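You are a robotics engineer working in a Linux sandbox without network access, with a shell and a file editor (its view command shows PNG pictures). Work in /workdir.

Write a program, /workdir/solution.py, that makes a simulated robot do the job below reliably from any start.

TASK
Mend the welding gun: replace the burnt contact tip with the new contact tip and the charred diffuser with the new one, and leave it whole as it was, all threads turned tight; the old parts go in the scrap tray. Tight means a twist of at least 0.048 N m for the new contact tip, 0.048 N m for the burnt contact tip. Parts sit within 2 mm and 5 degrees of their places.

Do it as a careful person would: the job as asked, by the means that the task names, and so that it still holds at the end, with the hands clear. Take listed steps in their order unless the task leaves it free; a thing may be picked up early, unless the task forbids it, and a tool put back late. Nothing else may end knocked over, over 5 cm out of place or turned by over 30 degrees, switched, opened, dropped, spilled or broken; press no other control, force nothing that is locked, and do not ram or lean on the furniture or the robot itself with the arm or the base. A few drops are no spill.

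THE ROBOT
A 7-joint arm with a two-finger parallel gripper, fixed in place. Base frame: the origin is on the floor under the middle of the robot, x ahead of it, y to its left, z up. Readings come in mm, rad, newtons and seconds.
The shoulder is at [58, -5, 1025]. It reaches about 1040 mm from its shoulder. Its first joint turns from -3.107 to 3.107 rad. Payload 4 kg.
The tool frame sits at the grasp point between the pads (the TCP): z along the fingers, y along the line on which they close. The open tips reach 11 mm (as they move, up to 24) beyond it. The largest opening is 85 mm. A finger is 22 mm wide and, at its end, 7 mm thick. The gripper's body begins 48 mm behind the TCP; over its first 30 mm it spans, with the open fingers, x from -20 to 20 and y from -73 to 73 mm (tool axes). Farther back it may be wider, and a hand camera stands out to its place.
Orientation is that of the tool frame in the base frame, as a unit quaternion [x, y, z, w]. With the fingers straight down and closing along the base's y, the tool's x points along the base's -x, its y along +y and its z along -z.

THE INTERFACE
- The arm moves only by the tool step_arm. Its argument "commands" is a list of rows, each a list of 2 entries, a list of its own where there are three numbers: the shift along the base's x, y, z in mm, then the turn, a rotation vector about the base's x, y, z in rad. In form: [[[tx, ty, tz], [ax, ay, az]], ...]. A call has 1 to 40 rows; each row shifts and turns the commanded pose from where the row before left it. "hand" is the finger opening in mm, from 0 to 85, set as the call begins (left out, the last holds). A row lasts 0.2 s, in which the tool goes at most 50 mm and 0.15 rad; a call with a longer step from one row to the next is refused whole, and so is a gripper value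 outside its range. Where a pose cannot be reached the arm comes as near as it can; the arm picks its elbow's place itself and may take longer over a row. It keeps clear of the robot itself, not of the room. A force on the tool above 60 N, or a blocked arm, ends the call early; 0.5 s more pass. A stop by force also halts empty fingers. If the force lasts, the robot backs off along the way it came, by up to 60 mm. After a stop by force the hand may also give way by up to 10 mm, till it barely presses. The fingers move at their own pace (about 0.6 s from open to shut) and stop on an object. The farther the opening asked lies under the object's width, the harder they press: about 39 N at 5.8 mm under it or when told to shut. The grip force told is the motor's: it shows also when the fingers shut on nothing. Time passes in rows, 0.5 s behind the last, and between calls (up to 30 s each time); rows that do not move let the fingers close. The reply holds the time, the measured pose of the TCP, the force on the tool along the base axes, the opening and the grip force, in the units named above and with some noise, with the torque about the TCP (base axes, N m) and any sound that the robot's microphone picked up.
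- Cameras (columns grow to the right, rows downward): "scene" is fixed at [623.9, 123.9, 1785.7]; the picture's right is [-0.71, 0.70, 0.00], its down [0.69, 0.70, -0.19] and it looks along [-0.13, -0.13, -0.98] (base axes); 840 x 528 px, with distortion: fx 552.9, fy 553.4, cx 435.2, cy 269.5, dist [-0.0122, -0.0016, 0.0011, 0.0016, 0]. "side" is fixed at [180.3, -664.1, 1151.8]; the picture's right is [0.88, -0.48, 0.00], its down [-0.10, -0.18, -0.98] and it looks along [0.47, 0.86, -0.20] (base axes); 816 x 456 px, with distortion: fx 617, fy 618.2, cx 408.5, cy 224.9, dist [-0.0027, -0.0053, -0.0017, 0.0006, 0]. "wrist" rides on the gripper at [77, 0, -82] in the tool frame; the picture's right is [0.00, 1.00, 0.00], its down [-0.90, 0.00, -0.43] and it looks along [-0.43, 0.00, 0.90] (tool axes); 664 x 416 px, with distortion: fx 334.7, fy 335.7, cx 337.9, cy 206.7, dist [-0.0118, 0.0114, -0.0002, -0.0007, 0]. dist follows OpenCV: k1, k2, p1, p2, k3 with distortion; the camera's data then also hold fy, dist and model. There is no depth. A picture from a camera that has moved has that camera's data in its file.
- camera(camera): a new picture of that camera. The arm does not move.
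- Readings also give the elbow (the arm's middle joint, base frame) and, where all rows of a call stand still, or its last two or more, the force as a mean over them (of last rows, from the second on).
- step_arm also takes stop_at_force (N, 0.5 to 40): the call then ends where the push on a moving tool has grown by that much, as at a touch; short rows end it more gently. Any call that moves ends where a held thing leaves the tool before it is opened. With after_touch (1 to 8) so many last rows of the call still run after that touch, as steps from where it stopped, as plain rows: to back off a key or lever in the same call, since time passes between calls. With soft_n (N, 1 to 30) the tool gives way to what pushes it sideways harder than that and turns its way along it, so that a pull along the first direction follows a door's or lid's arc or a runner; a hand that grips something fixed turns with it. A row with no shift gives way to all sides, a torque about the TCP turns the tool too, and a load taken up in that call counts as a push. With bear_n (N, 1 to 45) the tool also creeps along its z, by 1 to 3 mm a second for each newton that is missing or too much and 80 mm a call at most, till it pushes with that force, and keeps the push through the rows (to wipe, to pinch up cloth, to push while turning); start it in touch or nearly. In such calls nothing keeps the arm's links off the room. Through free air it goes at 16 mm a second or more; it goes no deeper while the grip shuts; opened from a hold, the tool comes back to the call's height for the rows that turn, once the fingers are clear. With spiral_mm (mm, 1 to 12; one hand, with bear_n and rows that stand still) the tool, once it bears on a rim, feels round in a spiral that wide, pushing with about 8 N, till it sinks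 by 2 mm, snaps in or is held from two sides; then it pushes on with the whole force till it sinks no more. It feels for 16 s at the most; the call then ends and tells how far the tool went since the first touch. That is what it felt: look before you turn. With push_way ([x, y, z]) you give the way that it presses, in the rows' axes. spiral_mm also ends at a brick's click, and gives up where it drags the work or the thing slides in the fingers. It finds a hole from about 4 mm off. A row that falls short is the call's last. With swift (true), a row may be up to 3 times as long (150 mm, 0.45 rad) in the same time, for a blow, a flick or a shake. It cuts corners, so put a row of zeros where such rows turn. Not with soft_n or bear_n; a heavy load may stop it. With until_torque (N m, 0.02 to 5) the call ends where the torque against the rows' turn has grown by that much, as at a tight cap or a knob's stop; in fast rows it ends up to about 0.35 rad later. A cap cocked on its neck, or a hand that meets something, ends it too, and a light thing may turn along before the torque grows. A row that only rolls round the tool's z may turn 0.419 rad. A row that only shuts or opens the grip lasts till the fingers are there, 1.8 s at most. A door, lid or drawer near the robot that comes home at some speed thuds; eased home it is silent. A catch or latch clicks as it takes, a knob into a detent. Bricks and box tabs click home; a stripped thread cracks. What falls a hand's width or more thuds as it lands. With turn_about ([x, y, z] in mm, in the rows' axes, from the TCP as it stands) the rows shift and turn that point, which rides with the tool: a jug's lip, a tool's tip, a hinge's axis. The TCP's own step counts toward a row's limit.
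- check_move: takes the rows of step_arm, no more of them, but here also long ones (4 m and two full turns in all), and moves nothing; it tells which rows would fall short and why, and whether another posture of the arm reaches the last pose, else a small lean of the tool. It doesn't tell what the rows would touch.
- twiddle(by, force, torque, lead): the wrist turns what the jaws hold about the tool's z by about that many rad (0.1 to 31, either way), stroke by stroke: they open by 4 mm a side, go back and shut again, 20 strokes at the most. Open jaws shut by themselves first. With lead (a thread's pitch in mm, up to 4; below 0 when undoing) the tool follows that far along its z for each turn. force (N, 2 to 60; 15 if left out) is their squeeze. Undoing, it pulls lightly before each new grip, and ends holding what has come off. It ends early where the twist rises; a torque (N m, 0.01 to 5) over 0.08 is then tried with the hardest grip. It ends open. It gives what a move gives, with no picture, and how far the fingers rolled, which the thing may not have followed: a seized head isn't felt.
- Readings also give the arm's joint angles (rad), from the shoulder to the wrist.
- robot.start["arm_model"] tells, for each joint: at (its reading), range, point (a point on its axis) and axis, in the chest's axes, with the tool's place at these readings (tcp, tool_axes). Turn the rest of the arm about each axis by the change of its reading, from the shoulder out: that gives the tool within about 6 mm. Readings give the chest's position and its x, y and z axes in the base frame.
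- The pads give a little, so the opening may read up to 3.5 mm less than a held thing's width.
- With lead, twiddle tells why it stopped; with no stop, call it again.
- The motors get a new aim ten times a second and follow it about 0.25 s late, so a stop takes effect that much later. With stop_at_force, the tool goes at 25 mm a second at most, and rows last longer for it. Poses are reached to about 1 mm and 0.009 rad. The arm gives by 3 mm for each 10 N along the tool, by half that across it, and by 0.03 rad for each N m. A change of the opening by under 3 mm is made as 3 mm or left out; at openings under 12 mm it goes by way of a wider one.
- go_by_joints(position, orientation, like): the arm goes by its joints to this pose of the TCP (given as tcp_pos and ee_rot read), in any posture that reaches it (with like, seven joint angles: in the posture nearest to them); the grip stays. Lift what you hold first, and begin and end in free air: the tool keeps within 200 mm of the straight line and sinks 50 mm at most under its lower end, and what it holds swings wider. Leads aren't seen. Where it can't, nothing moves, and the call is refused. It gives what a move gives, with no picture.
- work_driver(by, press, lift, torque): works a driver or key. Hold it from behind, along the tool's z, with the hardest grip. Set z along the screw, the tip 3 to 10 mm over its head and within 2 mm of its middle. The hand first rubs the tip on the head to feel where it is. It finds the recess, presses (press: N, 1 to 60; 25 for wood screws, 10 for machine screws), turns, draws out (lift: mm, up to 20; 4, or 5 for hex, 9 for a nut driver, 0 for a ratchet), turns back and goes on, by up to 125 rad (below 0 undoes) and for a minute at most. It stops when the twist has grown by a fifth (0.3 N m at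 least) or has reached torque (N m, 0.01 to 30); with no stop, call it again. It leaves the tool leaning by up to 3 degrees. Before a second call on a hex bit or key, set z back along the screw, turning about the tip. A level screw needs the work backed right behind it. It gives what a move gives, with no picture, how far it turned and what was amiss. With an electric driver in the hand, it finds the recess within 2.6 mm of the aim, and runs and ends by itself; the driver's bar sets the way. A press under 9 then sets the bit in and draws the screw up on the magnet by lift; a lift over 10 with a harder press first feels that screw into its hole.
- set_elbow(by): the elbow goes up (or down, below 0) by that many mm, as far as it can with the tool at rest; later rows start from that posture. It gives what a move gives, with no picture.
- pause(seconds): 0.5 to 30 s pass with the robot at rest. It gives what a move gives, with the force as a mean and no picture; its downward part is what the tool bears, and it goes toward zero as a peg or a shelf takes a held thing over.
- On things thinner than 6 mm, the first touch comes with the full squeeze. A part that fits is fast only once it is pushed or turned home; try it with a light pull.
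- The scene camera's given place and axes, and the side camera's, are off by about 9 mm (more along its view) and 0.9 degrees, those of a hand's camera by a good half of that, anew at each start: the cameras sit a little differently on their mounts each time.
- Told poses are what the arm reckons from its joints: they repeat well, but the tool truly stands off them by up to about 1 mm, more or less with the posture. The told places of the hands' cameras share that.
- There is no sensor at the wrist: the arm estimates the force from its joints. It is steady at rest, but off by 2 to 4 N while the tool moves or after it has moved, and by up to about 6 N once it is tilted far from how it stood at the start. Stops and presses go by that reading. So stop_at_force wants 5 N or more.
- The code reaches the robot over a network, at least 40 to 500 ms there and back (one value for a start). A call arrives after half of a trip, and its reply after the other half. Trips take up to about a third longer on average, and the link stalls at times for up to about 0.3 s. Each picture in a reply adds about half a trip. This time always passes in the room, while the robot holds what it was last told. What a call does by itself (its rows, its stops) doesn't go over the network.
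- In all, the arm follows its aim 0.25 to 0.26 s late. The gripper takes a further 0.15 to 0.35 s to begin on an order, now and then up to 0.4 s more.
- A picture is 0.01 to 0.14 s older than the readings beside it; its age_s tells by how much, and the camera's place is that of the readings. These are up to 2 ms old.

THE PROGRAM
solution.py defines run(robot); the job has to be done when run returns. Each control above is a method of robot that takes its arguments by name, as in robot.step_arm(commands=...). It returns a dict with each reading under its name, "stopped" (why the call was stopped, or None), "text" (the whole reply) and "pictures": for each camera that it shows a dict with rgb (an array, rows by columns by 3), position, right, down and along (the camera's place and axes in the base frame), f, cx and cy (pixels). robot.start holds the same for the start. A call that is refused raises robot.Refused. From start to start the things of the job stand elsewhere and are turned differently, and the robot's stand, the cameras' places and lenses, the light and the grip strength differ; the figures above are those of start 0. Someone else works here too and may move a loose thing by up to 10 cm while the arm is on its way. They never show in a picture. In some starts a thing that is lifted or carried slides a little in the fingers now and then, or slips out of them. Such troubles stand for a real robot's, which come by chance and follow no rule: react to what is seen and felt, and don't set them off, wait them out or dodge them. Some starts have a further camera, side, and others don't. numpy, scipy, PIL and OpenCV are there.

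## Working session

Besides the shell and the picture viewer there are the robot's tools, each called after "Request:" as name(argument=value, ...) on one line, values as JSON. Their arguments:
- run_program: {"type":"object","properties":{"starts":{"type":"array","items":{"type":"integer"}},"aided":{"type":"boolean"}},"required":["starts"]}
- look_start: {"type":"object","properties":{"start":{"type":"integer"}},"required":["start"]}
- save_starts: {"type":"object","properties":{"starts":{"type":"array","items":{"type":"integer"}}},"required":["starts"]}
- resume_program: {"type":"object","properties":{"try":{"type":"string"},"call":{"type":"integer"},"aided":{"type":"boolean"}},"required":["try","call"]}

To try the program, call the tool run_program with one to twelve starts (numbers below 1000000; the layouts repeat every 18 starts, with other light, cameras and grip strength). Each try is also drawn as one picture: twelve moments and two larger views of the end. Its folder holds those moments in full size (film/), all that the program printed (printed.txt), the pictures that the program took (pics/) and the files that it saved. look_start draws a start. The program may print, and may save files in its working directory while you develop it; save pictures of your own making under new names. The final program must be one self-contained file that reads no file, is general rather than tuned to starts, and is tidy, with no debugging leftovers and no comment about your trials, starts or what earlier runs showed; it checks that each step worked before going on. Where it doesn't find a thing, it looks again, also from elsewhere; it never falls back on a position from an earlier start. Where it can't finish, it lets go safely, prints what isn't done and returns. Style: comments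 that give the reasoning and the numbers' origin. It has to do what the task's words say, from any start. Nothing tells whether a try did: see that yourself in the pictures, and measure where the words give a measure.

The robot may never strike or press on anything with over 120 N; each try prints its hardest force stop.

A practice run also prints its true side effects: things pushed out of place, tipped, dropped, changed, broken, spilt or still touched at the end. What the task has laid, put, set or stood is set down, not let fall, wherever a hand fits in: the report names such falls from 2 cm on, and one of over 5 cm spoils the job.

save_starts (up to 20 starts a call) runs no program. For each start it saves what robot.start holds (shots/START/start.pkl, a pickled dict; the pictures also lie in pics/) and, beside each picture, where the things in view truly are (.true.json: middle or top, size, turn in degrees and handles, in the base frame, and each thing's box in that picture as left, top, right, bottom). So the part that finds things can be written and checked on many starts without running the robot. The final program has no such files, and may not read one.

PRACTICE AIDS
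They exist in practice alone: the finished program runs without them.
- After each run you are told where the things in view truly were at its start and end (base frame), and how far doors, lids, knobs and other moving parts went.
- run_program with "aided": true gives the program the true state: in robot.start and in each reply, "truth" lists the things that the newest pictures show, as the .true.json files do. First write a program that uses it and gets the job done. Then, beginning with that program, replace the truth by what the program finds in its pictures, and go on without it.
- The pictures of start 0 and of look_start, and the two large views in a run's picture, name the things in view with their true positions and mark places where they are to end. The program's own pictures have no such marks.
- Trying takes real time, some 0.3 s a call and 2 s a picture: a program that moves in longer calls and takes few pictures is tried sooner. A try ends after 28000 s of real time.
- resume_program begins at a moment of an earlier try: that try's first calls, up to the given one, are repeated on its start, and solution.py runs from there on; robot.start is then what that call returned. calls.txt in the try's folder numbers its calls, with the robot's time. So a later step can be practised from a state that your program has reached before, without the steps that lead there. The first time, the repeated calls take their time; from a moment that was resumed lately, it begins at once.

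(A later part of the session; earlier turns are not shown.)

View /workdir/v/scene0.png

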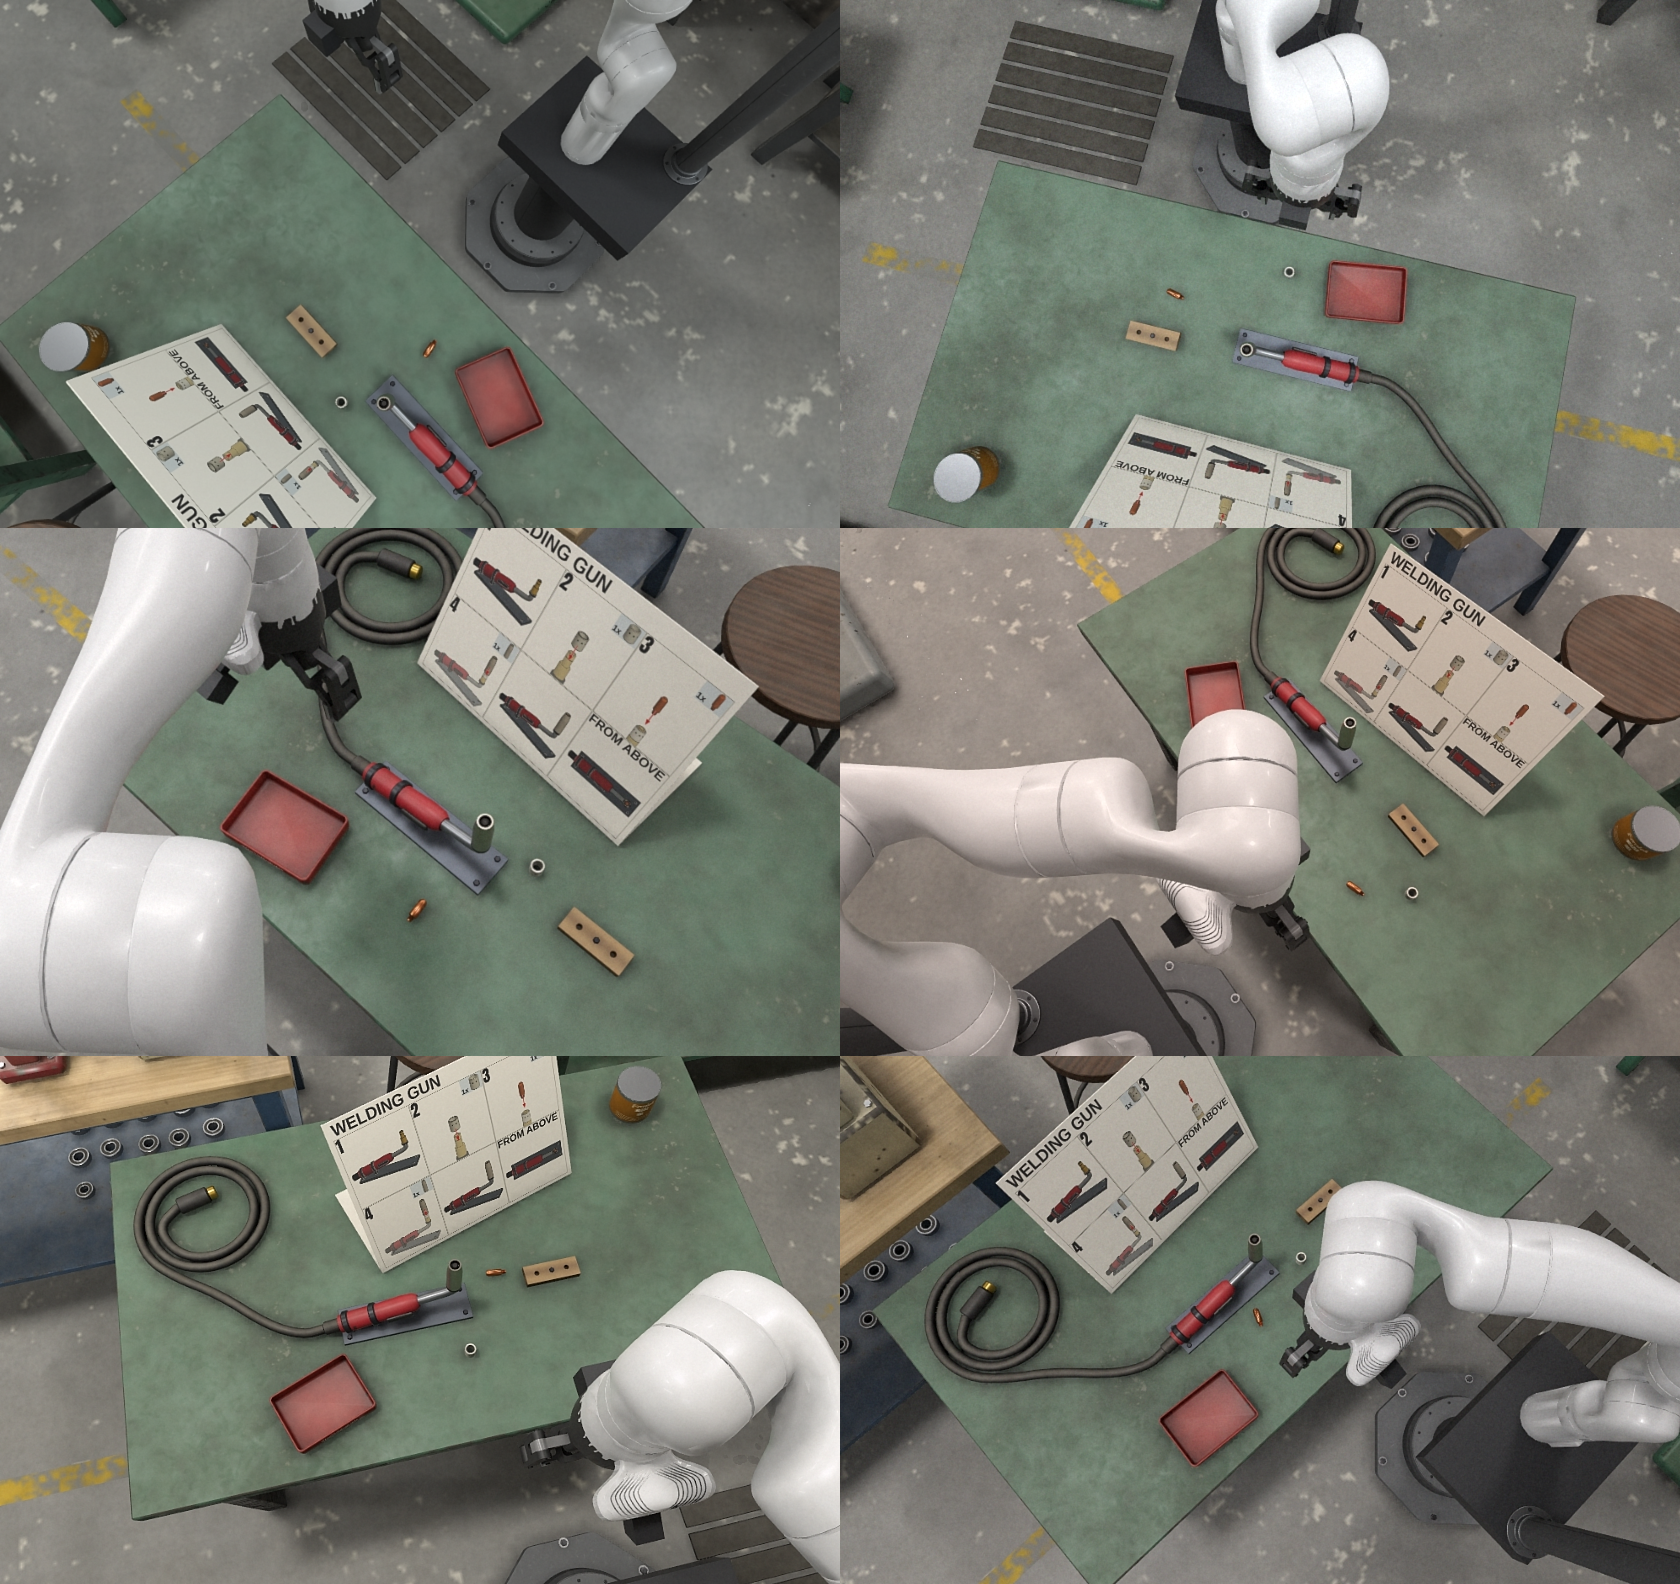

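View /workdir/v/scene1.png

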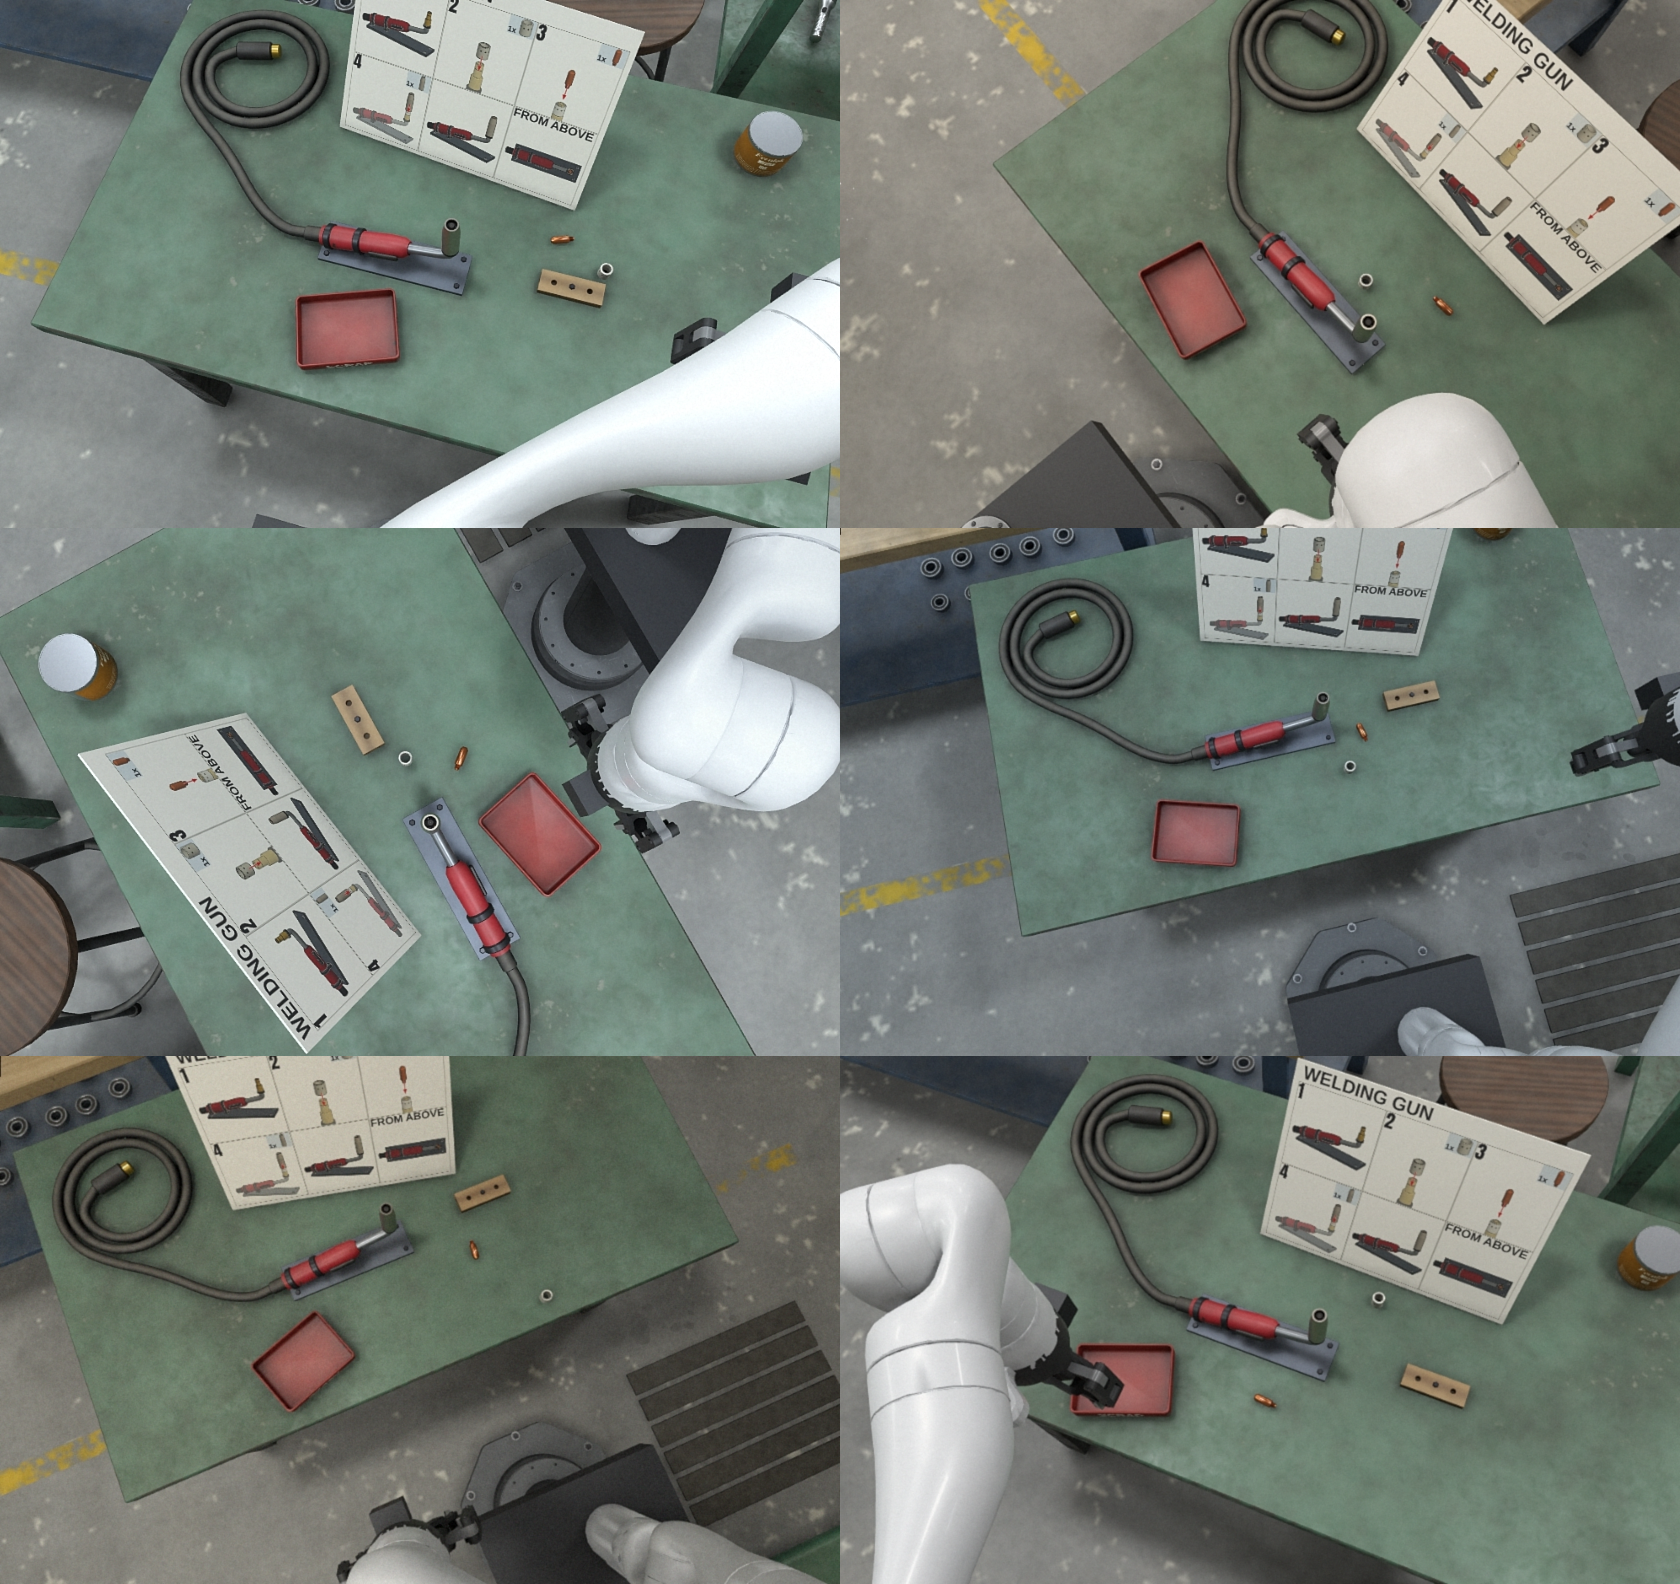

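View /workdir/v/scene2.png

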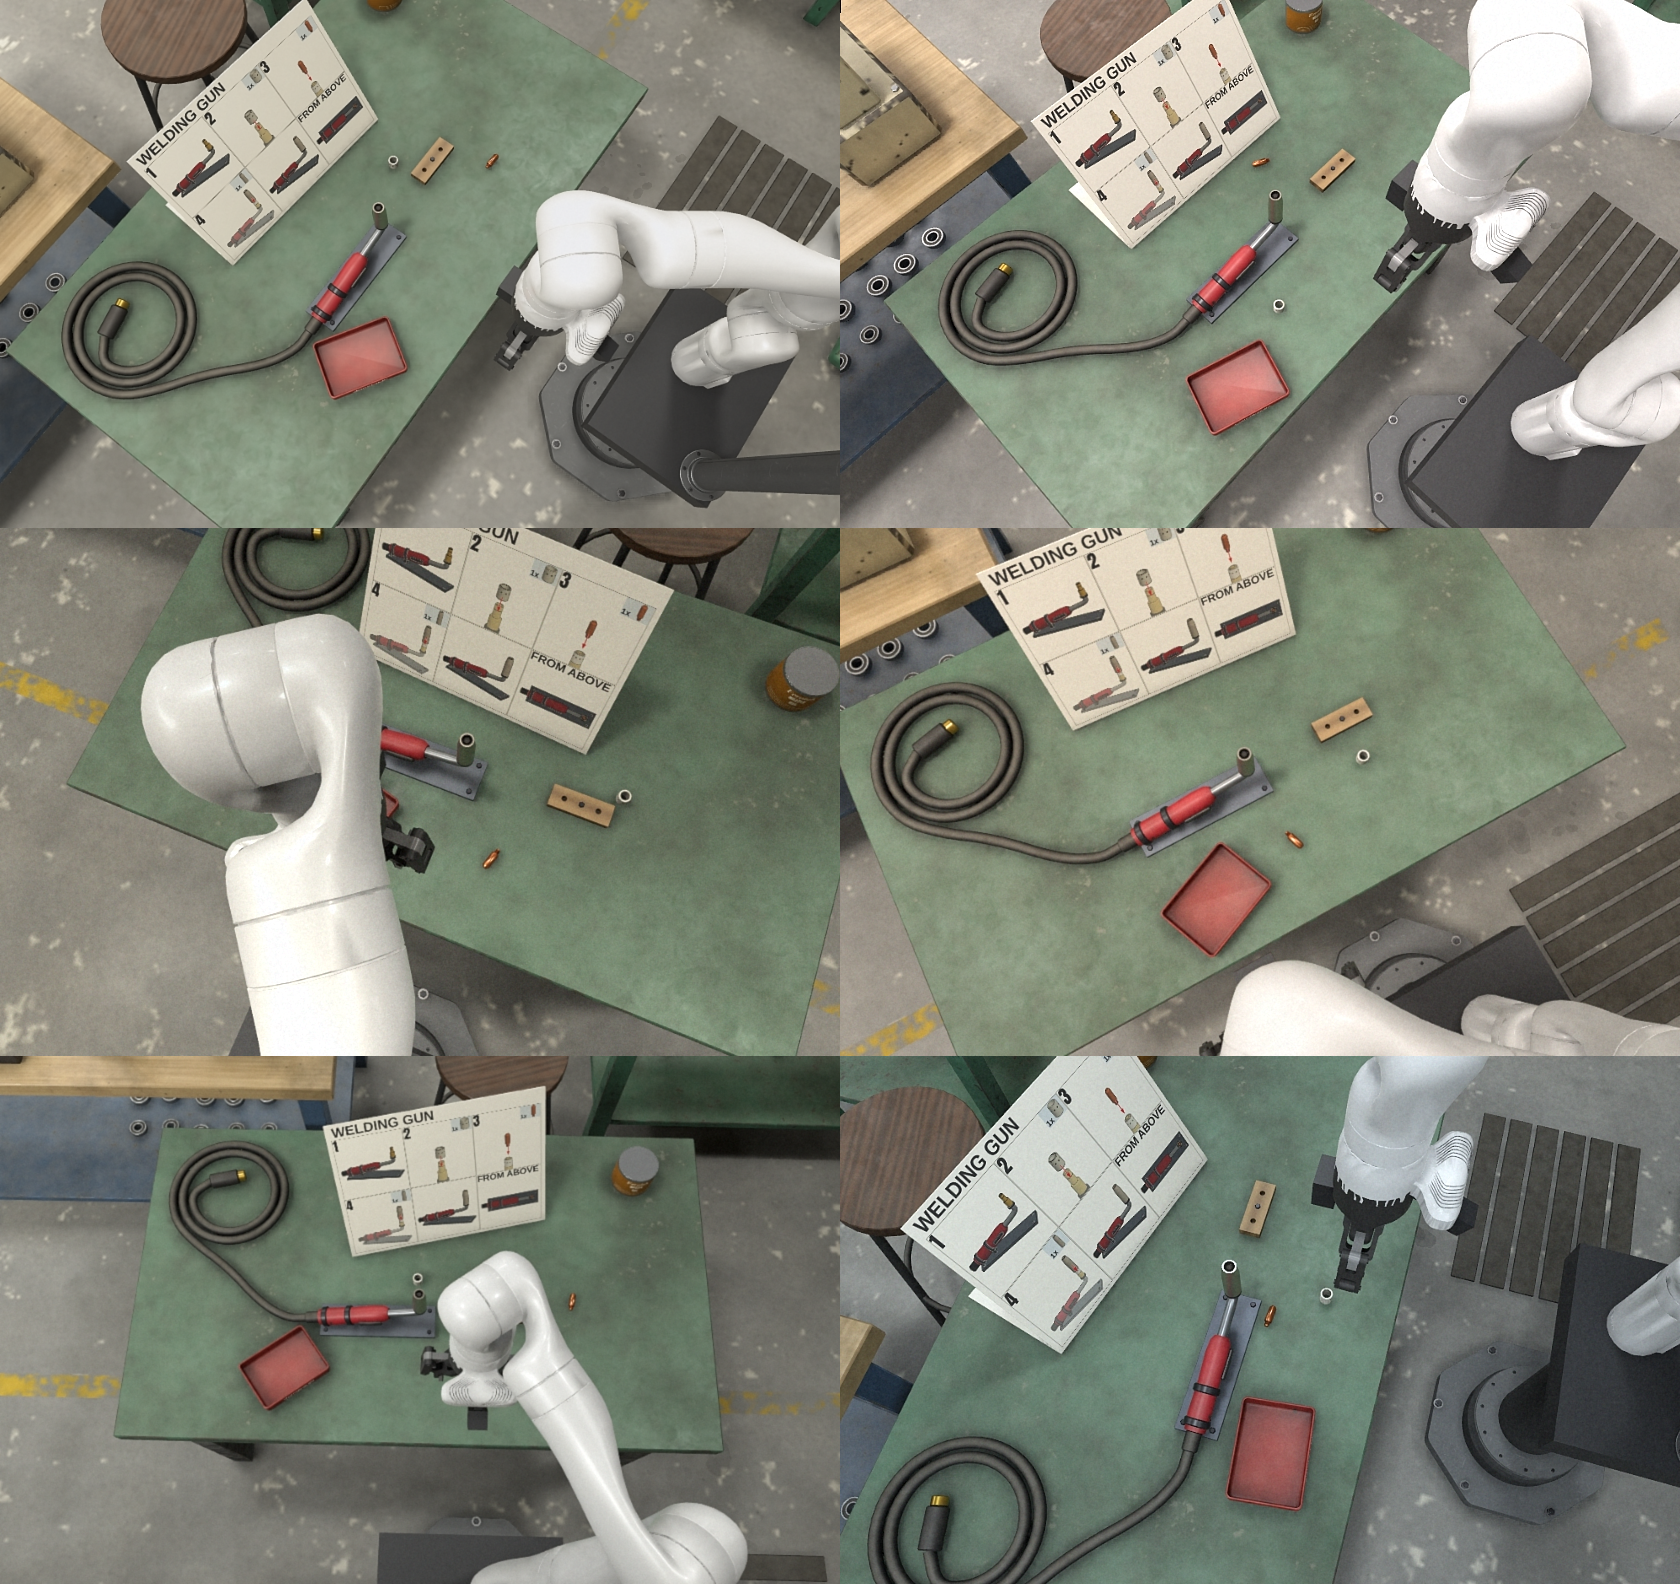

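```bash
cd /workdir; cat > lib0.py <<'EOF'
import numpy as np, cv2, math, pickle
from scipy.spatial.transform import Rotation as Rot
DOWN = Rot.from_quat([0,1,0,0])
def orient(yaw=0., pitch=0.):
    """pitch>0 leans the fingers toward the tool's -x (away from the camera side)."""
    return Rot.from_euler('z', yaw, degrees=True) * Rot.from_euler('y', -pitch, degrees=True) * DOWN
class Arm:
    def __init__(s, robot):
        s.r = robot; s.last = robot.start
        s.p = np.array(robot.start['tcp_pos'], float); s.R = Rot.from_quat(robot.start['ee_rot'])
        s.n=0
    def note(s, rep, tag=''):
        s.last = rep
        print(tag, 't',rep['t'], 'p',rep['tcp_pos'],'cmd',s.p.round(1), 'F',rep['force'],'T',rep['torque'],'w',rep['gripper_width'],rep['grip_force'],'stop',rep['stopped'])
        return rep
    def sync(s):
        s.p = np.array(s.last['tcp_pos'], float); s.R = Rot.from_quat(s.last['ee_rot'])
    def go(s, p=None, R=None, step=40., turn=0.14, rest=1, **kw):
        p = s.p if p is None else np.array(p, float); R = s.R if R is None else R
        d = p - s.p; w = (R * s.R.inv()).as_rotvec()
        n = max(1, math.ceil(np.linalg.norm(d)/step), math.ceil(np.linalg.norm(w)/turn))
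        rows = [[(d/n).tolist(), (w/n).tolist()]]*n + [[[0,0,0],[0,0,0]]]*rest
        while rows:
            rep = s.r.step_arm(commands=rows[:40], **kw); rows = rows[40:]
            s.last=rep
            if rep['stopped']: break
        s.p = p; s.R = R
        if rep['stopped']: s.sync()
        return s.note(rep,'go')
    def pic(s, cam='wrist', name=None):
        rep = s.r.camera(camera=cam); p = rep['pictures'][cam]
        if name:
            cv2.imwrite(name+'.png', p['rgb'][...,::-1]); pickle.dump(rep, open(name+'.pkl','wb'))
        return p
EOF
cat > e1.py <<'EOF'
def run(robot):
    a=Arm(robot)
    T={t['name']:t for t in robot.start['truth']}
    print(robot.start['truth'])
    N=np.array(T['gas nozzle']['centre']); tip=np.array(T['new contact tip']['centre']); dif=np.array(T['new diffuser']['centre'])
    rep=a.go([N[0]-50,N[1]-60,1080],orient(0,25)); print(rep['text'], list(rep.get('pictures',{})))
    a.pic(name='board')
    a.go([N[0]+60,N[1]-60,1000],orient(0,25)); a.pic(name='board2')
    a.go([N[0],N[1],950],orient(0,0)); a.pic(name='noz')
    a.go([N[0]+30,N[1],960],orient(0,-20)); a.pic(name='noz2')
    a.go([N[0]-20,N[1]-200,960],orient(0,0))
    a.go([N[0]-20,N[1]-200,810],orient(0,0)); a.pic(name='block')
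    a.go([tip[0],tip[1],900],orient(0,0))
    a.go([tip[0],tip[1],775],orient(0,0)); a.pic(name='tip')
    a.go([tip[0],tip[1],775],orient(-60,0)); a.pic(name='tip2')
    a.go([tip[0],tip[1],950],orient(0,0))
    a.go([dif[0],dif[1],950],orient(0,0))
    a.go([dif[0],dif[1],785],orient(0,0)); a.pic(name='dif')
    a.go([dif[0],dif[1],1000],orient(0,0))
EOF
cat lib0.py e1.py > solution.py
```

```text
(no output)
```

Request:
run_program(starts=[9], aided=true)

```text
start 9: the program ran to its end; ended at 33 s after 21 calls; force stops 0; side effects: none; picture: runs/002_start9/film.png
truly, at the start (base frame, mm): new diffuser middle [542.0, 8.0, 751.0], turned 83.0 degrees; new contact tip middle [603.0, -33.0, 746.0], turned -169.0 degrees; gas nozzle middle [630.0, 50.0, 874.0], turned -90.0 degrees; burnt contact tip middle [630.0, 50.0, 892.0], turned -90.0 degrees; scrap tray top [488.0, 306.0, 744.0], turned -107.0 degrees
truly, at the end (base frame, mm): new diffuser middle [542.0, 8.0, 751.0], turned 83.0 degrees; new contact tip middle [603.0, -33.0, 746.0], turned -169.0 degrees; gas nozzle middle [630.0, 50.0, 874.0], turned -90.0 degrees; burnt contact tip middle [630.0, 50.0, 892.0], turned -90.0 degrees; scrap tray top [488.0, 306.0, 744.0], turned -107.0 degrees; leaflet middle [881.0, -6.0, 873.0], turned -108.0 degrees; scrap tray middle [488.0, 306.0, 754.0], turned -107.0 degrees
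40.0, 762.0]}, {'name': 'new contact tip', 'centre': [603.0, -33.0, 746.0], 'size': [12.0, 12.0, 36.0], 'yaw': -169.0, 'tilt': 90, 'foot_top_z': [740.0, 752.0]}, {'name': 'gas nozzle', 'centre': [630.0, 50.0, 874.0], 'size': [25.0, 25.0, 76.0], 'yaw': -90.0, 'tilt': 0, 'foot_top_z': [836.0, 912.0]}, {'name': 'burnt contact tip', 'centre': [630.0, 50.0, 892.0], 'size': [12.0, 12.0, 36.0], 'yaw': -90.0, 'tilt': 0, 'foot_top_z': [874.0, 910.0]}, {'name': 'scrap tray', 'top': [488.0, 306.0, 744.0], 'size': [140.0, 100.0], 'yaw': -107.0}]
go t 2.7 p [579.7, -9.9, 1080.6] cmd [ 580.  -10. 1080.] F [1.8, -0.7, 0.9] T [-0.06, 0.31, -0.15] w 85.2 0.1 stop None
t: 2.7
tcp_pos: [579.7, -9.9, 1080.6]
ee_rot: [0.001, 0.977, -0.002, 0.215]
force: [1.8, -0.7, 0.9]
torque: [-0.06, 0.31, -0.15]
gripper_width: 85.2
grip_force: 0.1
joint angles: [0.098, 0.201, 0.154, 1.614, -0.059, 0.897, -3.072]
elbow: [145.1, 3.0, 1437.1]
joints allow a turn about the tool's z of: [0.0, -6.283]
chest position: [0.0, 0.1, 1024.8]
chest axes: [[1.0, 0.0, 0.0], [0.0, 1.0, 0.0], [0.0, 0.0, 1.0]] []
go t 5.2 p [689.9, -9.7, 999.4] cmd [ 690.  -10. 1000.] F [1.1, -0.6, 0.9] T [-0.05, 0.08, -0.13] w 85.2 0.1 stop None
go t 7.7 p [629.4, 50.3, 950.5] cmd [630.  50. 950.] F [1.9, -0.1, -0.9] T [-0.12, -0.05, -0.15] w 85.2 0.1 stop None
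go t 10.2 p [654.2, 49.9, 957.5] cmd [660.  50. 960.] F [2.4, -0.6, 1.0] T [-0.03, 0.18, -0.06] w 85.2 0.0 stop None
go t 13.3 p [604.8, -149.9, 958.5] cmd [ 610. -150.  960.] F [-0.5, 0.2, 0.9] T [-0.26, -0.09, -0.15] w 85.2 0.0 stop None
go t 15.2 p [604.3, -149.6, 808.0] cmd [ 610. -150.  810.] F [0.1, -0.6, 1.0] T [-0.03, -0.11, -0.04] w 85.2 0.1 stop None
go t 17.7 p [598.1, -32.8, 898.7] cmd [603. -33. 900.] F [0.9, 1.0, -1.5] T [-0.25, 0.16, -0.18] w 85.2 0.1 stop None
go t 19.6 p [597.5, -33.1, 772.9] cmd [603. -33. 775.] F [1.0, 0.1, 1.9] T [-0.22, 0.08, -0.02] w 85.2 0.0 stop None
go t 23.2 p [598.0, -32.7, 773.1] cmd [603. -33. 775.] F [1.5, -1.0, 1.9] T [-0.05, 0.03, -0.16] w 85.2 0.1 stop None
go t 26.4 p [597.3, -32.3, 948.9] cmd [603. -33. 950.] F [1.0, -0.5, 0.4] T [-0.28, 0.03, -0.16] w 85.2 0.1 stop None
go t 27.9 p [536.4, 8.3, 948.6] cmd [542.   8. 950.] F [0.5, -0.3, 0.7] T [-0.07, 0.05, -0.08] w 85.2 0.0 stop None
go t 30.0 p [536.6, 8.1, 783.3] cmd [542.   8. 785.] F [1.4, -1.7, 0.4] T [0.25, 0.31, -0.15] w 85.2 0.0 stop None
go t 32.9 p [536.5, 8.0, 998.8] cmd [ 542.    8. 1000.] F [-1.8, -0.3, 0.0] T [-0.08, -0.19, 0.15] w 85.2 0.2 stop None
```

```bash
cd /workdir; ls . runs/* runs/002_start9/pics; cat runs/002_start9/calls.txt | cut -c1-200 | head -30
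```

```text
.:
e1.py
lib0.py
pics
runs
shots
solution.py
start0
v

runs/002_start9:
block.pkl
block.png
board.pkl
board.png
board2.pkl
board2.png
calls.txt
dif.pkl
dif.png
film
film.png
noz.pkl
noz.png
noz2.pkl
noz2.png
pics
printed.txt
solution.py
tip.pkl
tip.png
tip2.pkl
tip2.png

runs/002_start9/pics:
000_scene.json
000_scene.png
000_side.json
000_side.png
000_wrist.json
000_wrist.png
002_wrist.json
002_wrist.png
005_wrist.json
005_wrist.png
007_wrist.json
007_wrist.png
010_wrist.json
010_wrist.png
014_wrist.json
014_wrist.png
017_wrist.json
017_wrist.png
020_wrist.json
020_wrist.png
025_wrist.json
025_wrist.png
1 2.7 s step_arm
2 3.1 s camera
3 5.2 s step_arm
4 5.6 s camera
5 7.7 s step_arm
6 8.0 s camera
7 10.2 s step_arm
8 10.6 s camera
9 13.3 s step_arm
10 15.2 s step_arm
11 15.6 s camera
12 17.7 s step_arm
13 19.6 s step_arm
14 20.0 s camera
15 23.2 s step_arm
16 23.6 s camera
17 26.4 s step_arm
18 27.9 s step_arm
19 30.0 s step_arm
20 30.4 s camera
21 32.9 s step_arm
```

```bash
cd /workdir; cat > mont.py <<'EOF'
import sys,cv2,numpy as np
def mont(files,out,cols=2,scale=1.0,crop=None):
    ims=[]
    for f in files:
        im=cv2.imread(f) if isinstance(f,str) else f
        if crop: im=im[crop[1]:crop[3],crop[0]:crop[2]]
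        im=cv2.resize(im,None,fx=scale,fy=scale,interpolation=cv2.INTER_CUBIC)
        if isinstance(f,str): cv2.putText(im,'/'.join(f.split('/')[-2:])[-28:],(3,12),0,0.4,(0,255,255),1)
        ims.append(im)
    h=max(i.shape[0] for i in ims); w=max(i.shape[1] for i in ims)
    ims=[cv2.copyMakeBorder(i,0,h-i.shape[0],0,w-i.shape[1],0) for i in ims]
    while len(ims)%cols: ims.append(np.zeros_like(ims[0]))
    cv2.imwrite(out,np.vstack([np.hstack(ims[i:i+cols]) for i in range(0,len(ims),cols)]))
if __name__=='__main__':
    out,cols,scale,crop=sys.argv[1:5]
    mont(sys.argv[5:],out,int(cols),float(scale),None if crop=='-' else [int(x) for x in crop.split(',')])
EOF
R=runs/002_start9; python3 mont.py v/a.png 2 1.2 - $R/board2.png $R/noz.png $R/noz2.png $R/block.png $R/tip2.png $R/dif.png
```

```text
(no output)
```

View /workdir/v/a.png

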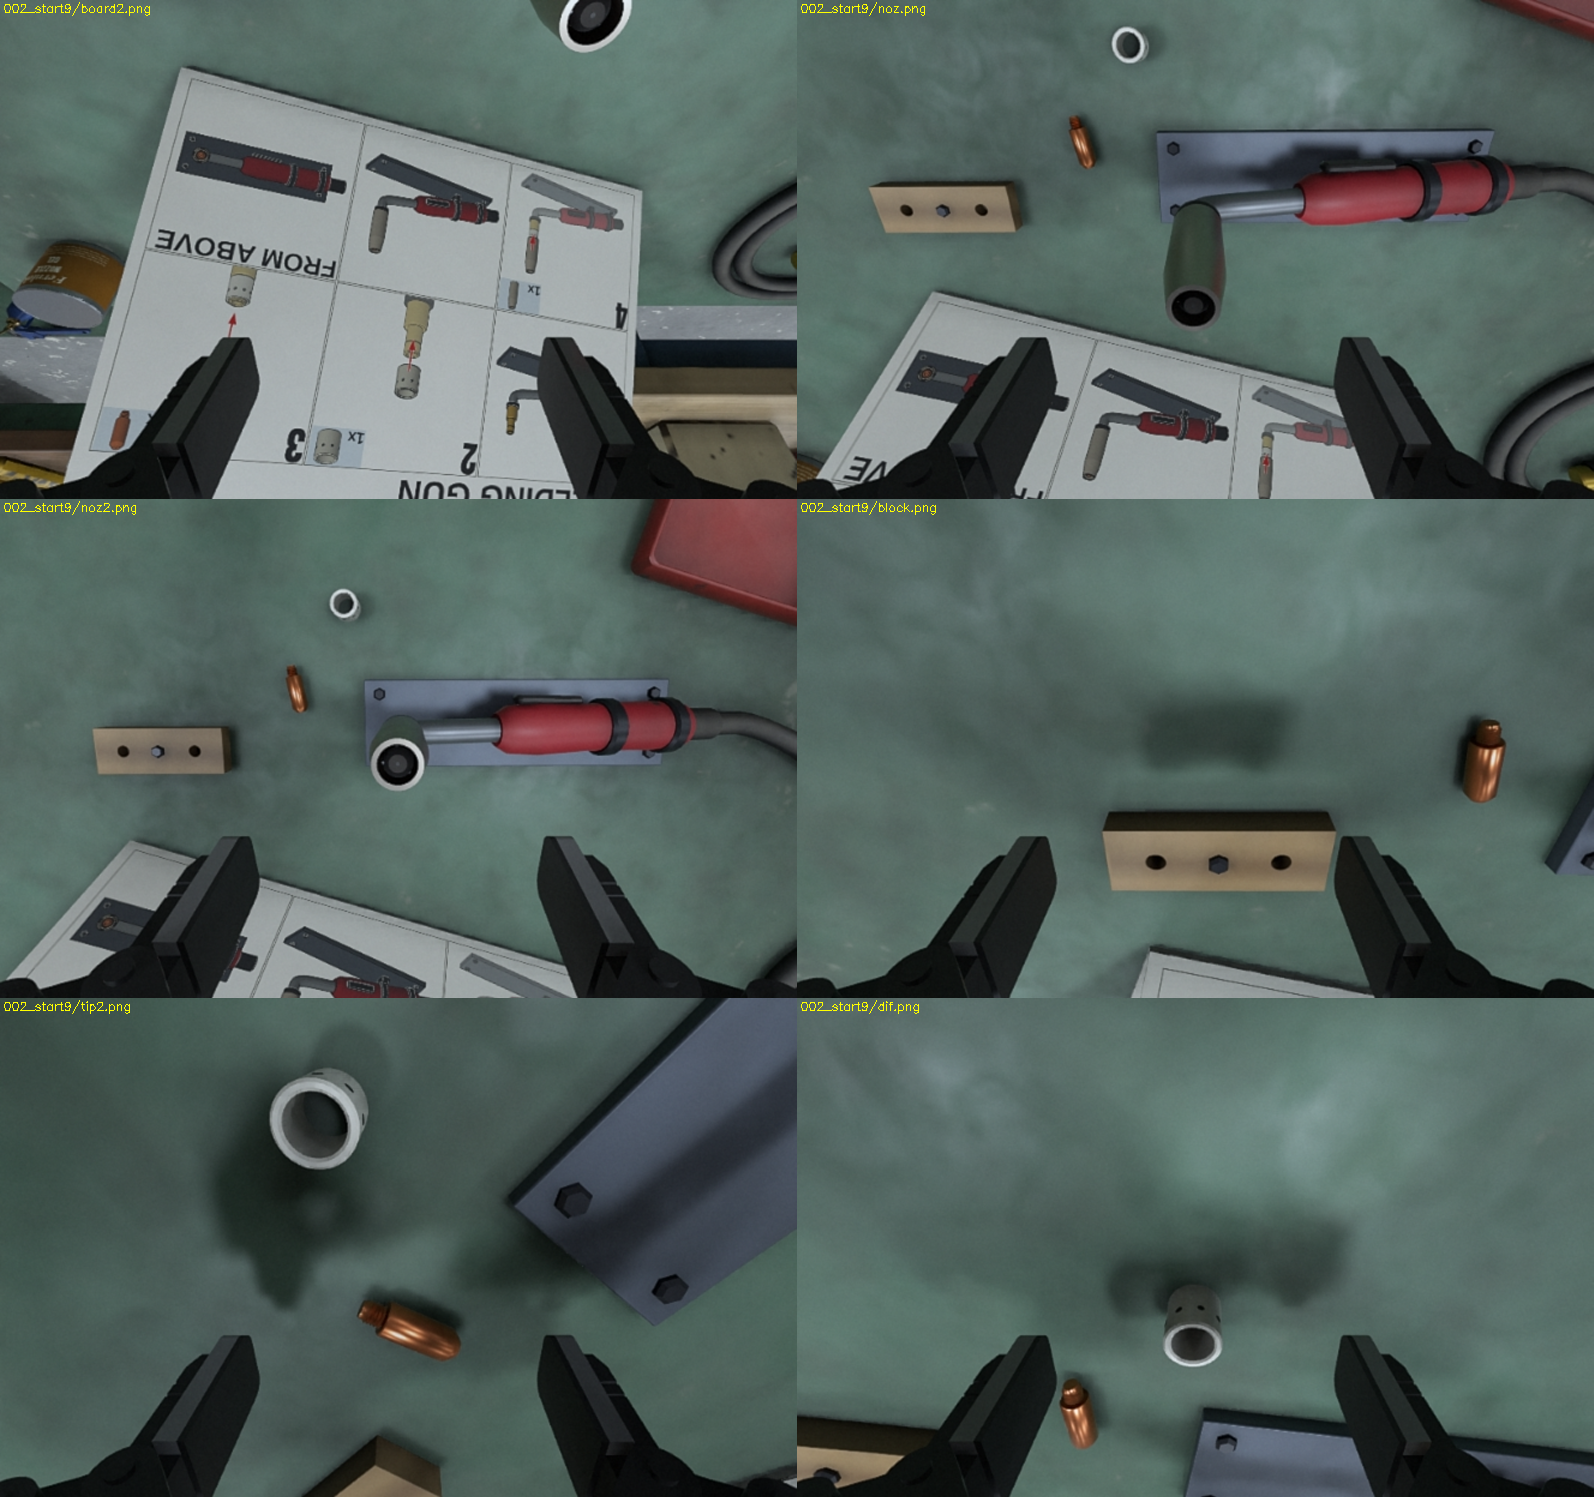

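```bash
cd /workdir; cat > lib0.py <<'EOF'
import numpy as np, cv2, math, pickle
from scipy.spatial.transform import Rotation as Rot
DOWN = Rot.from_quat([0,1,0,0])
Z3=[0,0,0]
def orient(yaw=0., pitch=0.):
    """pitch>0 leans the fingers toward the tool's -x (away from the camera side)."""
    return Rot.from_euler('z', yaw, degrees=True) * Rot.from_euler('y', -pitch, degrees=True) * DOWN
def extra(rep):
    skip=('t:','tcp_pos','ee_rot','force:','torque:','gripper_width','grip_force','joint angles','elbow','chest','joints allow')
    return ' | '.join(l for l in rep['text'].split('\n') if not l.startswith(skip))
class Arm:
    def __init__(s, robot):
        s.r = robot; s.last = robot.start; s.sync()
    def note(s, rep, tag=''):
        s.last = rep
        e=np.degrees((Rot.from_quat(rep['ee_rot'])*orient(s.yaw,s.pitch).inv()).as_rotvec()).round(1)
        print(tag, 't',rep['t'], 'p',rep['tcp_pos'],'err',(np.array(rep['tcp_pos'])-s.p).round(1),e, 'F',rep['force'],'T',rep['torque'],'w',rep['gripper_width'],rep['grip_force'],rep['stopped'] or '',extra(rep))
        return rep
    def sync(s):
        s.p = np.array(s.last['tcp_pos'], float); s.R = Rot.from_quat(s.last['ee_rot'])
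        M=s.R.as_matrix(); y=math.degrees(math.atan2(-M[0,1],M[1,1]))
        q=s.last['joint angles']; g=math.degrees(math.atan2(s.p[1],s.p[0]-58)+math.pi+q[6])
        s.yaw=y+360*round((g-y)/360)
        s.pitch=math.degrees(math.atan2(M[:2,2]@[math.cos(math.radians(y)),math.sin(math.radians(y))],-M[2,2]))
    def go(s, p=None, yaw=None, pitch=None, step=40., turn=0.14, rest=1, tag='go', **kw):
        p = s.p if p is None else np.array(p, float)
        yaw=s.yaw if yaw is None else yaw; pitch=s.pitch if pitch is None else pitch
        d = p - s.p
        n = max(1, math.ceil(np.linalg.norm(d)/step), math.ceil(math.radians(math.hypot(yaw-s.yaw,pitch-s.pitch))/turn))
        rows=[]; R=s.R
        for i in range(1,n+1):
            R2=orient(s.yaw+(yaw-s.yaw)*i/n, s.pitch+(pitch-s.pitch)*i/n)
            rows.append([(d/n).tolist(),(R2*R.inv()).as_rotvec().tolist()]); R=R2
        rows += [[Z3,Z3]]*rest
        while rows:
            rep = s.r.step_arm(commands=rows[:40], **kw); rows = rows[40:]
            s.last=rep
            if rep['stopped']: break
        s.p = p; s.R = R; s.yaw=yaw; s.pitch=pitch
        s.note(rep,tag)
        if rep['stopped']: s.sync()
        return rep
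    def by(s,d,**kw): return s.go(s.p+np.array(d,float),**kw)
    def hand(s,w,n=2): return s.note(s.r.step_arm(commands=[[Z3,Z3]]*n,hand=w),'hand')
    def pic(s, name=None, cam='wrist'):
        rep = s.r.camera(camera=cam); p = rep['pictures'][cam]
        if name:
            cv2.imwrite(name+'.png', p['rgb'][...,::-1]); pickle.dump(rep, open(name+'.pkl','wb'))
        s.truth={t['name']:t for t in rep.get('truth',[])}
        return p
    def show(s,*names):
        for n,t in s.truth.items():
            if any(k in n for k in names): print('   truth',n,t.get('centre'),t['yaw'],t.get('tilt'))
EOF
cat > e1.py <<'EOF'
def run(robot):
    a=Arm(robot)
    T={t['name']:t for t in robot.start['truth']}
    N=np.array(T['gas nozzle']['centre']); tip=np.array(T['new contact tip']['centre']); dif=np.array(T['new diffuser']['centre'])
    a.go([N[0],N[1],1000],180,0)
    a.go([N[0],N[1],945],hand=45); a.pic('a0')
    a.go([N[0],N[1],895],step=15,rest=3)
    a.hand(15); a.pic('a1')
    for i in range(6): a.by([0,0,3],rest=2)
    a.by([0,0,80],step=10); a.pic('a2'); a.show('nozzle')
    S=np.array([N[0]-130,N[1]-250])
    a.go([*S,993]); a.go([*S,810],step=25)
    a.go([*S,790],stop_at_force=6); a.pic('a3'); a.show('nozzle')
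    a.hand(45); a.by([0,0,200])
    a.go([N[0],N[1],940],hand=85); a.pic('a4')
    a.go([N[0]+20,N[1],930],pitch=30); a.pic('a5'); a.show('burnt','charred')
    a.go([N[0],N[1],940],pitch=0,hand=30)
    a.go([N[0],N[1],911],step=10,rest=3)
    for i in range(3):
        rep=robot.twiddle(by=-20,force=30,lead=-1.25); a.note(rep,'twiddle'); a.pic('t%d'%i); a.show('burnt','charred')
        if rep['gripper_width']<13: break
EOF
cat lib0.py e1.py > solution.py
```

```text
(no output)
```

Request:
run_program(starts=[9], aided=true)

```text
start 9: the program ran to its end; ended at 265 s after 32 calls; force stops 0; side effects: none; picture: runs/003_start9/film.png
truly, at the start (base frame, mm): new diffuser middle [542.0, 8.0, 751.0], turned 83.0 degrees; new contact tip middle [603.0, -33.0, 746.0], turned -169.0 degrees; gas nozzle middle [630.0, 50.0, 874.0], turned -90.0 degrees; burnt contact tip middle [630.0, 50.0, 892.0], turned -90.0 degrees; scrap tray top [488.0, 306.0, 744.0], turned -107.0 degrees
truly, at the end (base frame, mm): new diffuser middle [542.0, 8.0, 751.0], turned 83.0 degrees; new contact tip middle [603.0, -33.0, 746.0], turned -169.0 degrees; gas nozzle middle [502.0, -199.0, 778.0], turned -90.0 degrees; burnt contact tip middle [630.0, 50.0, 897.0], turned -127.0 degrees; charred diffuser middle [630.0, 50.0, 869.0], turned -90.0 degrees; scrap tray top [488.0, 306.0, 744.0], turned -107.0 degrees; leaflet middle [881.0, -6.0, 873.0], turned -108.0 degrees; scrap tray middle [488.0, 306.0, 754.0], turned -107.0 degrees
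6.2  
go t 31.7 p [500.2, -199.5, 799.9] err [0.2 0.5 9.9] [0.1 0.1 0. ] F [1.1, 1.1, 1.4] T [-0.11, 0.26, -0.14] w 25.2 36.4 stopped in row 1: the force on the tool changed by as much as was asked; the commanded pose now lies on the row's line, as far along as the tool got stopped in row 1: the force on the tool changed by as much as was asked; the commanded pose now lies on the row's line, as far along as the tool got
   truth gas nozzle [502.0, -199.0, 778.0] -90.0 0
hand t 34.0 p [499.3, -199.3, 799.8] err [-0.9  0.2 -0.1] [ 0.1 -0.  -0. ] F [-0.5, 1.4, -0.4] T [-0.2, -0.09, -0.09] w 44.9 0.1  mean force: [0.74, 1.17, 0.78]
go t 36.0 p [499.8, -198.7, 1000.3] err [-0.4  0.8  0.4] [ 0.1 -0.1 -0. ] F [-1.3, 0.2, -0.2] T [-0.17, -0.2, -0.17] w 44.9 0.0  
go t 38.7 p [629.1, 50.7, 939.5] err [-0.9  0.7 -0.5] [-0.2 -0.  -0.1] F [0.3, -2.8, 0.8] T [0.18, 0.07, -0.29] w 85.2 0.1  
go t 41.3 p [642.6, 50.5, 931.4] err [-7.4  0.5  1.4] [-0.1 -8.   0.3] F [0.9, 0.1, 1.8] T [-0.2, 0.17, -0.08] w 85.2 0.0  out of reach, approached as far as the arm can: row 4 (row 4: joint 6 at its end (1 is at the shoulder); short by 7.0 mm and 0.14 rad)
   truth burnt contact tip [630.0, 50.0, 892.0] -90.0 0
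   truth charred diffuser [630.0, 50.0, 869.0] -90.0 0
go t 44.1 p [622.4, 50.3, 942.0] err [-7.6  0.3  2. ] [-0.2 -7.8  0.2] F [0.8, -1.3, 0.1] T [0.11, 0.1, -0.09] w 30.7 0.0  
go t 46.2 p [622.4, 50.3, 912.4] err [-7.6  0.3  1.4] [-0.2 -7.7  0.2] F [1.8, -2.3, 3.2] T [0.11, 0.39, -0.01] w 30.7 0.2  mean force: [1.97, -1.95, 2.67]
twiddle t 124.2 p [627.4, 48.6, 917.6] err [-2.6 -1.4  6.6] [  12.    -1.3 -161.3] F [2.3, -2.2, -0.8] T [0.11, 0.3, -0.11] w 18.7 0.1  mean force: [2.06, -2.07, -0.78] | fingers rolled: -16.057 | strokes: 6
   truth burnt contact tip [630.0, 50.0, 896.0] -170.0 0
   truth charred diffuser [630.0, 50.0, 869.0] -90.0 0
twiddle t 194.1 p [625.9, 48.9, 921.2] err [-4.1 -1.1 10.2] [  11.4   -2.3 -162.4] F [0.7, -1.1, 1.6] T [0.13, 0.04, -0.1] w 18.7 0.0  mean force: [0.95, -1.08, 1.28] | fingers rolled: -12.566 | strokes: 5
   truth burnt contact tip [630.0, 50.0, 897.0] -125.0 0
   truth charred diffuser [630.0, 50.0, 869.0] -90.0 0
twiddle t 264.6 p [626.8, 48.9, 924.5] err [-3.2 -1.1 13.5] [   9.9   -1.2 -162.2] F [-0.7, 0.3, -0.4] T [-0.06, -0.13, -0.07] w 18.7 0.1  mean force: [-0.58, 0.11, -0.3] | fingers rolled: -12.566 | strokes: 5
   truth burnt contact tip [630.0, 50.0, 897.0] -127.0 0
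   truth charred diffuser [630.0, 50.0, 869.0] -90.0 0
```

```bash
cd /workdir; R=runs/003_start9; head -15 $R/printed.txt | cut -c1-220; python3 mont.py v/a.png 2 1.0 - $R/a1.png $R/a2.png $R/a4.png $R/a5.png
```

```text
go t 5.5 p [629.4, 51.1, 1000.9] err [-0.6  1.1  0.9] [-0.2  0.2  0. ] F [0.2, -0.9, 1.1] T [-0.19, 0.0, -0.03] w 85.2 0.1  
go t 7.0 p [629.1, 50.0, 946.1] err [-0.9  0.   1.1] [-0.1  0.2 -0.1] F [1.5, -0.1, 1.4] T [-0.22, 0.1, 0.03] w 45.1 0.0  
go t 9.9 p [628.6, 50.2, 896.8] err [-1.4  0.2  1.8] [-0.1  0.1 -0.1] F [-0.3, -0.4, 0.6] T [-0.16, 0.01, -0.13] w 45.1 0.2  mean force: [0.18, -0.67, 0.72]
hand t 11.6 p [628.9, 49.0, 896.1] err [-1.1 -1.   1.1] [-0.2  0.1 -0.2] F [0.5, -3.0, 2.4] T [-0.19, 0.11, -0.16] w 25.2 36.2  mean force: [0.49, -1.76, 1.77]
go t 13.7 p [628.9, 49.0, 896.1] err [-1.1 -1.  -1.9] [-0.3  0.2 -0.1] F [1.4, -2.8, -2.7] T [-0.22, 0.02, -0.16] w 25.2 36.8  mean force: [1.5, -2.84, -2.76]
go t 15.2 p [628.9, 49.1, 896.1] err [-1.1 -0.9 -4.9] [-0.3  0.2 -0.1] F [2.9, -2.5, -7.3] T [-0.23, -0.02, -0.15] w 25.2 36.4  mean force: [2.93, -2.58, -7.35]
go t 16.7 p [628.9, 49.0, 896.1] err [-1.1 -1.  -7.9] [-0.3  0.2 -0.1] F [4.3, -2.4, -11.7] T [-0.23, -0.08, -0.15] w 25.2 36.4  mean force: [4.36, -2.35, -11.86]
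go t 18.1 p [629.0, 49.1, 897.6] err [-1.  -0.9 -9.4] [-0.3  0.3 -0.1] F [4.6, -0.9, -16.3] T [-0.39, -0.07, -0.23] w 25.2 36.7  mean force: [4.69, -0.96, -16.09]
go t 19.6 p [628.8, 49.0, 900.5] err [-1.2 -1.  -9.5] [-0.3  0.3 -0.1] F [5.7, -1.5, -18.4] T [-0.46, 0.14, -0.22] w 25.2 36.6  mean force: [5.54, -1.63, -18.19]
go t 21.1 p [629.3, 49.7, 914.6] err [-0.7 -0.3  1.6] [-0.3  0.2 -0.1] F [-1.0, -3.9, -0.9] T [-0.23, -0.1, -0.33] w 25.2 36.5  mean force: [-0.38, -3.32, -1.81] | heard: pop
go t 23.8 p [629.4, 50.3, 994.3] err [-0.6  0.3  1.3] [-0.1  0.1 -0.1] F [1.9, -1.1, -0.1] T [0.05, 0.09, -0.04] w 25.2 36.6  
   truth gas nozzle [630.0, 51.0, 972.0] -90.0 0
go t 27.3 p [498.8, -199.6, 993.9] err [-1.2  0.4  0.9] [0.1 0.1 0. ] F [1.3, -0.4, -1.9] T [-0.03, 0.16, -0.26] w 25.2 36.9  
go t 29.9 p [499.7, -199.2, 810.7] err [-0.3  0.8  0.7] [ 0.1 -0.   0. ] F [0.4, -0.6, 0.3] T [0.08, 0.14, -0.12] w 25.2 36.2  
go t 31.7 p [500.2, -199.5, 799.9] err [0.2 0.5 9.9] [0.1 0.1 0. ] F [1.1, 1.1, 1.4] T [-0.11, 0.26, -0.14] w 25.2 36.4 stopped in row 1: the force on the tool changed by as much as was asked; the commanded pose now lies
```

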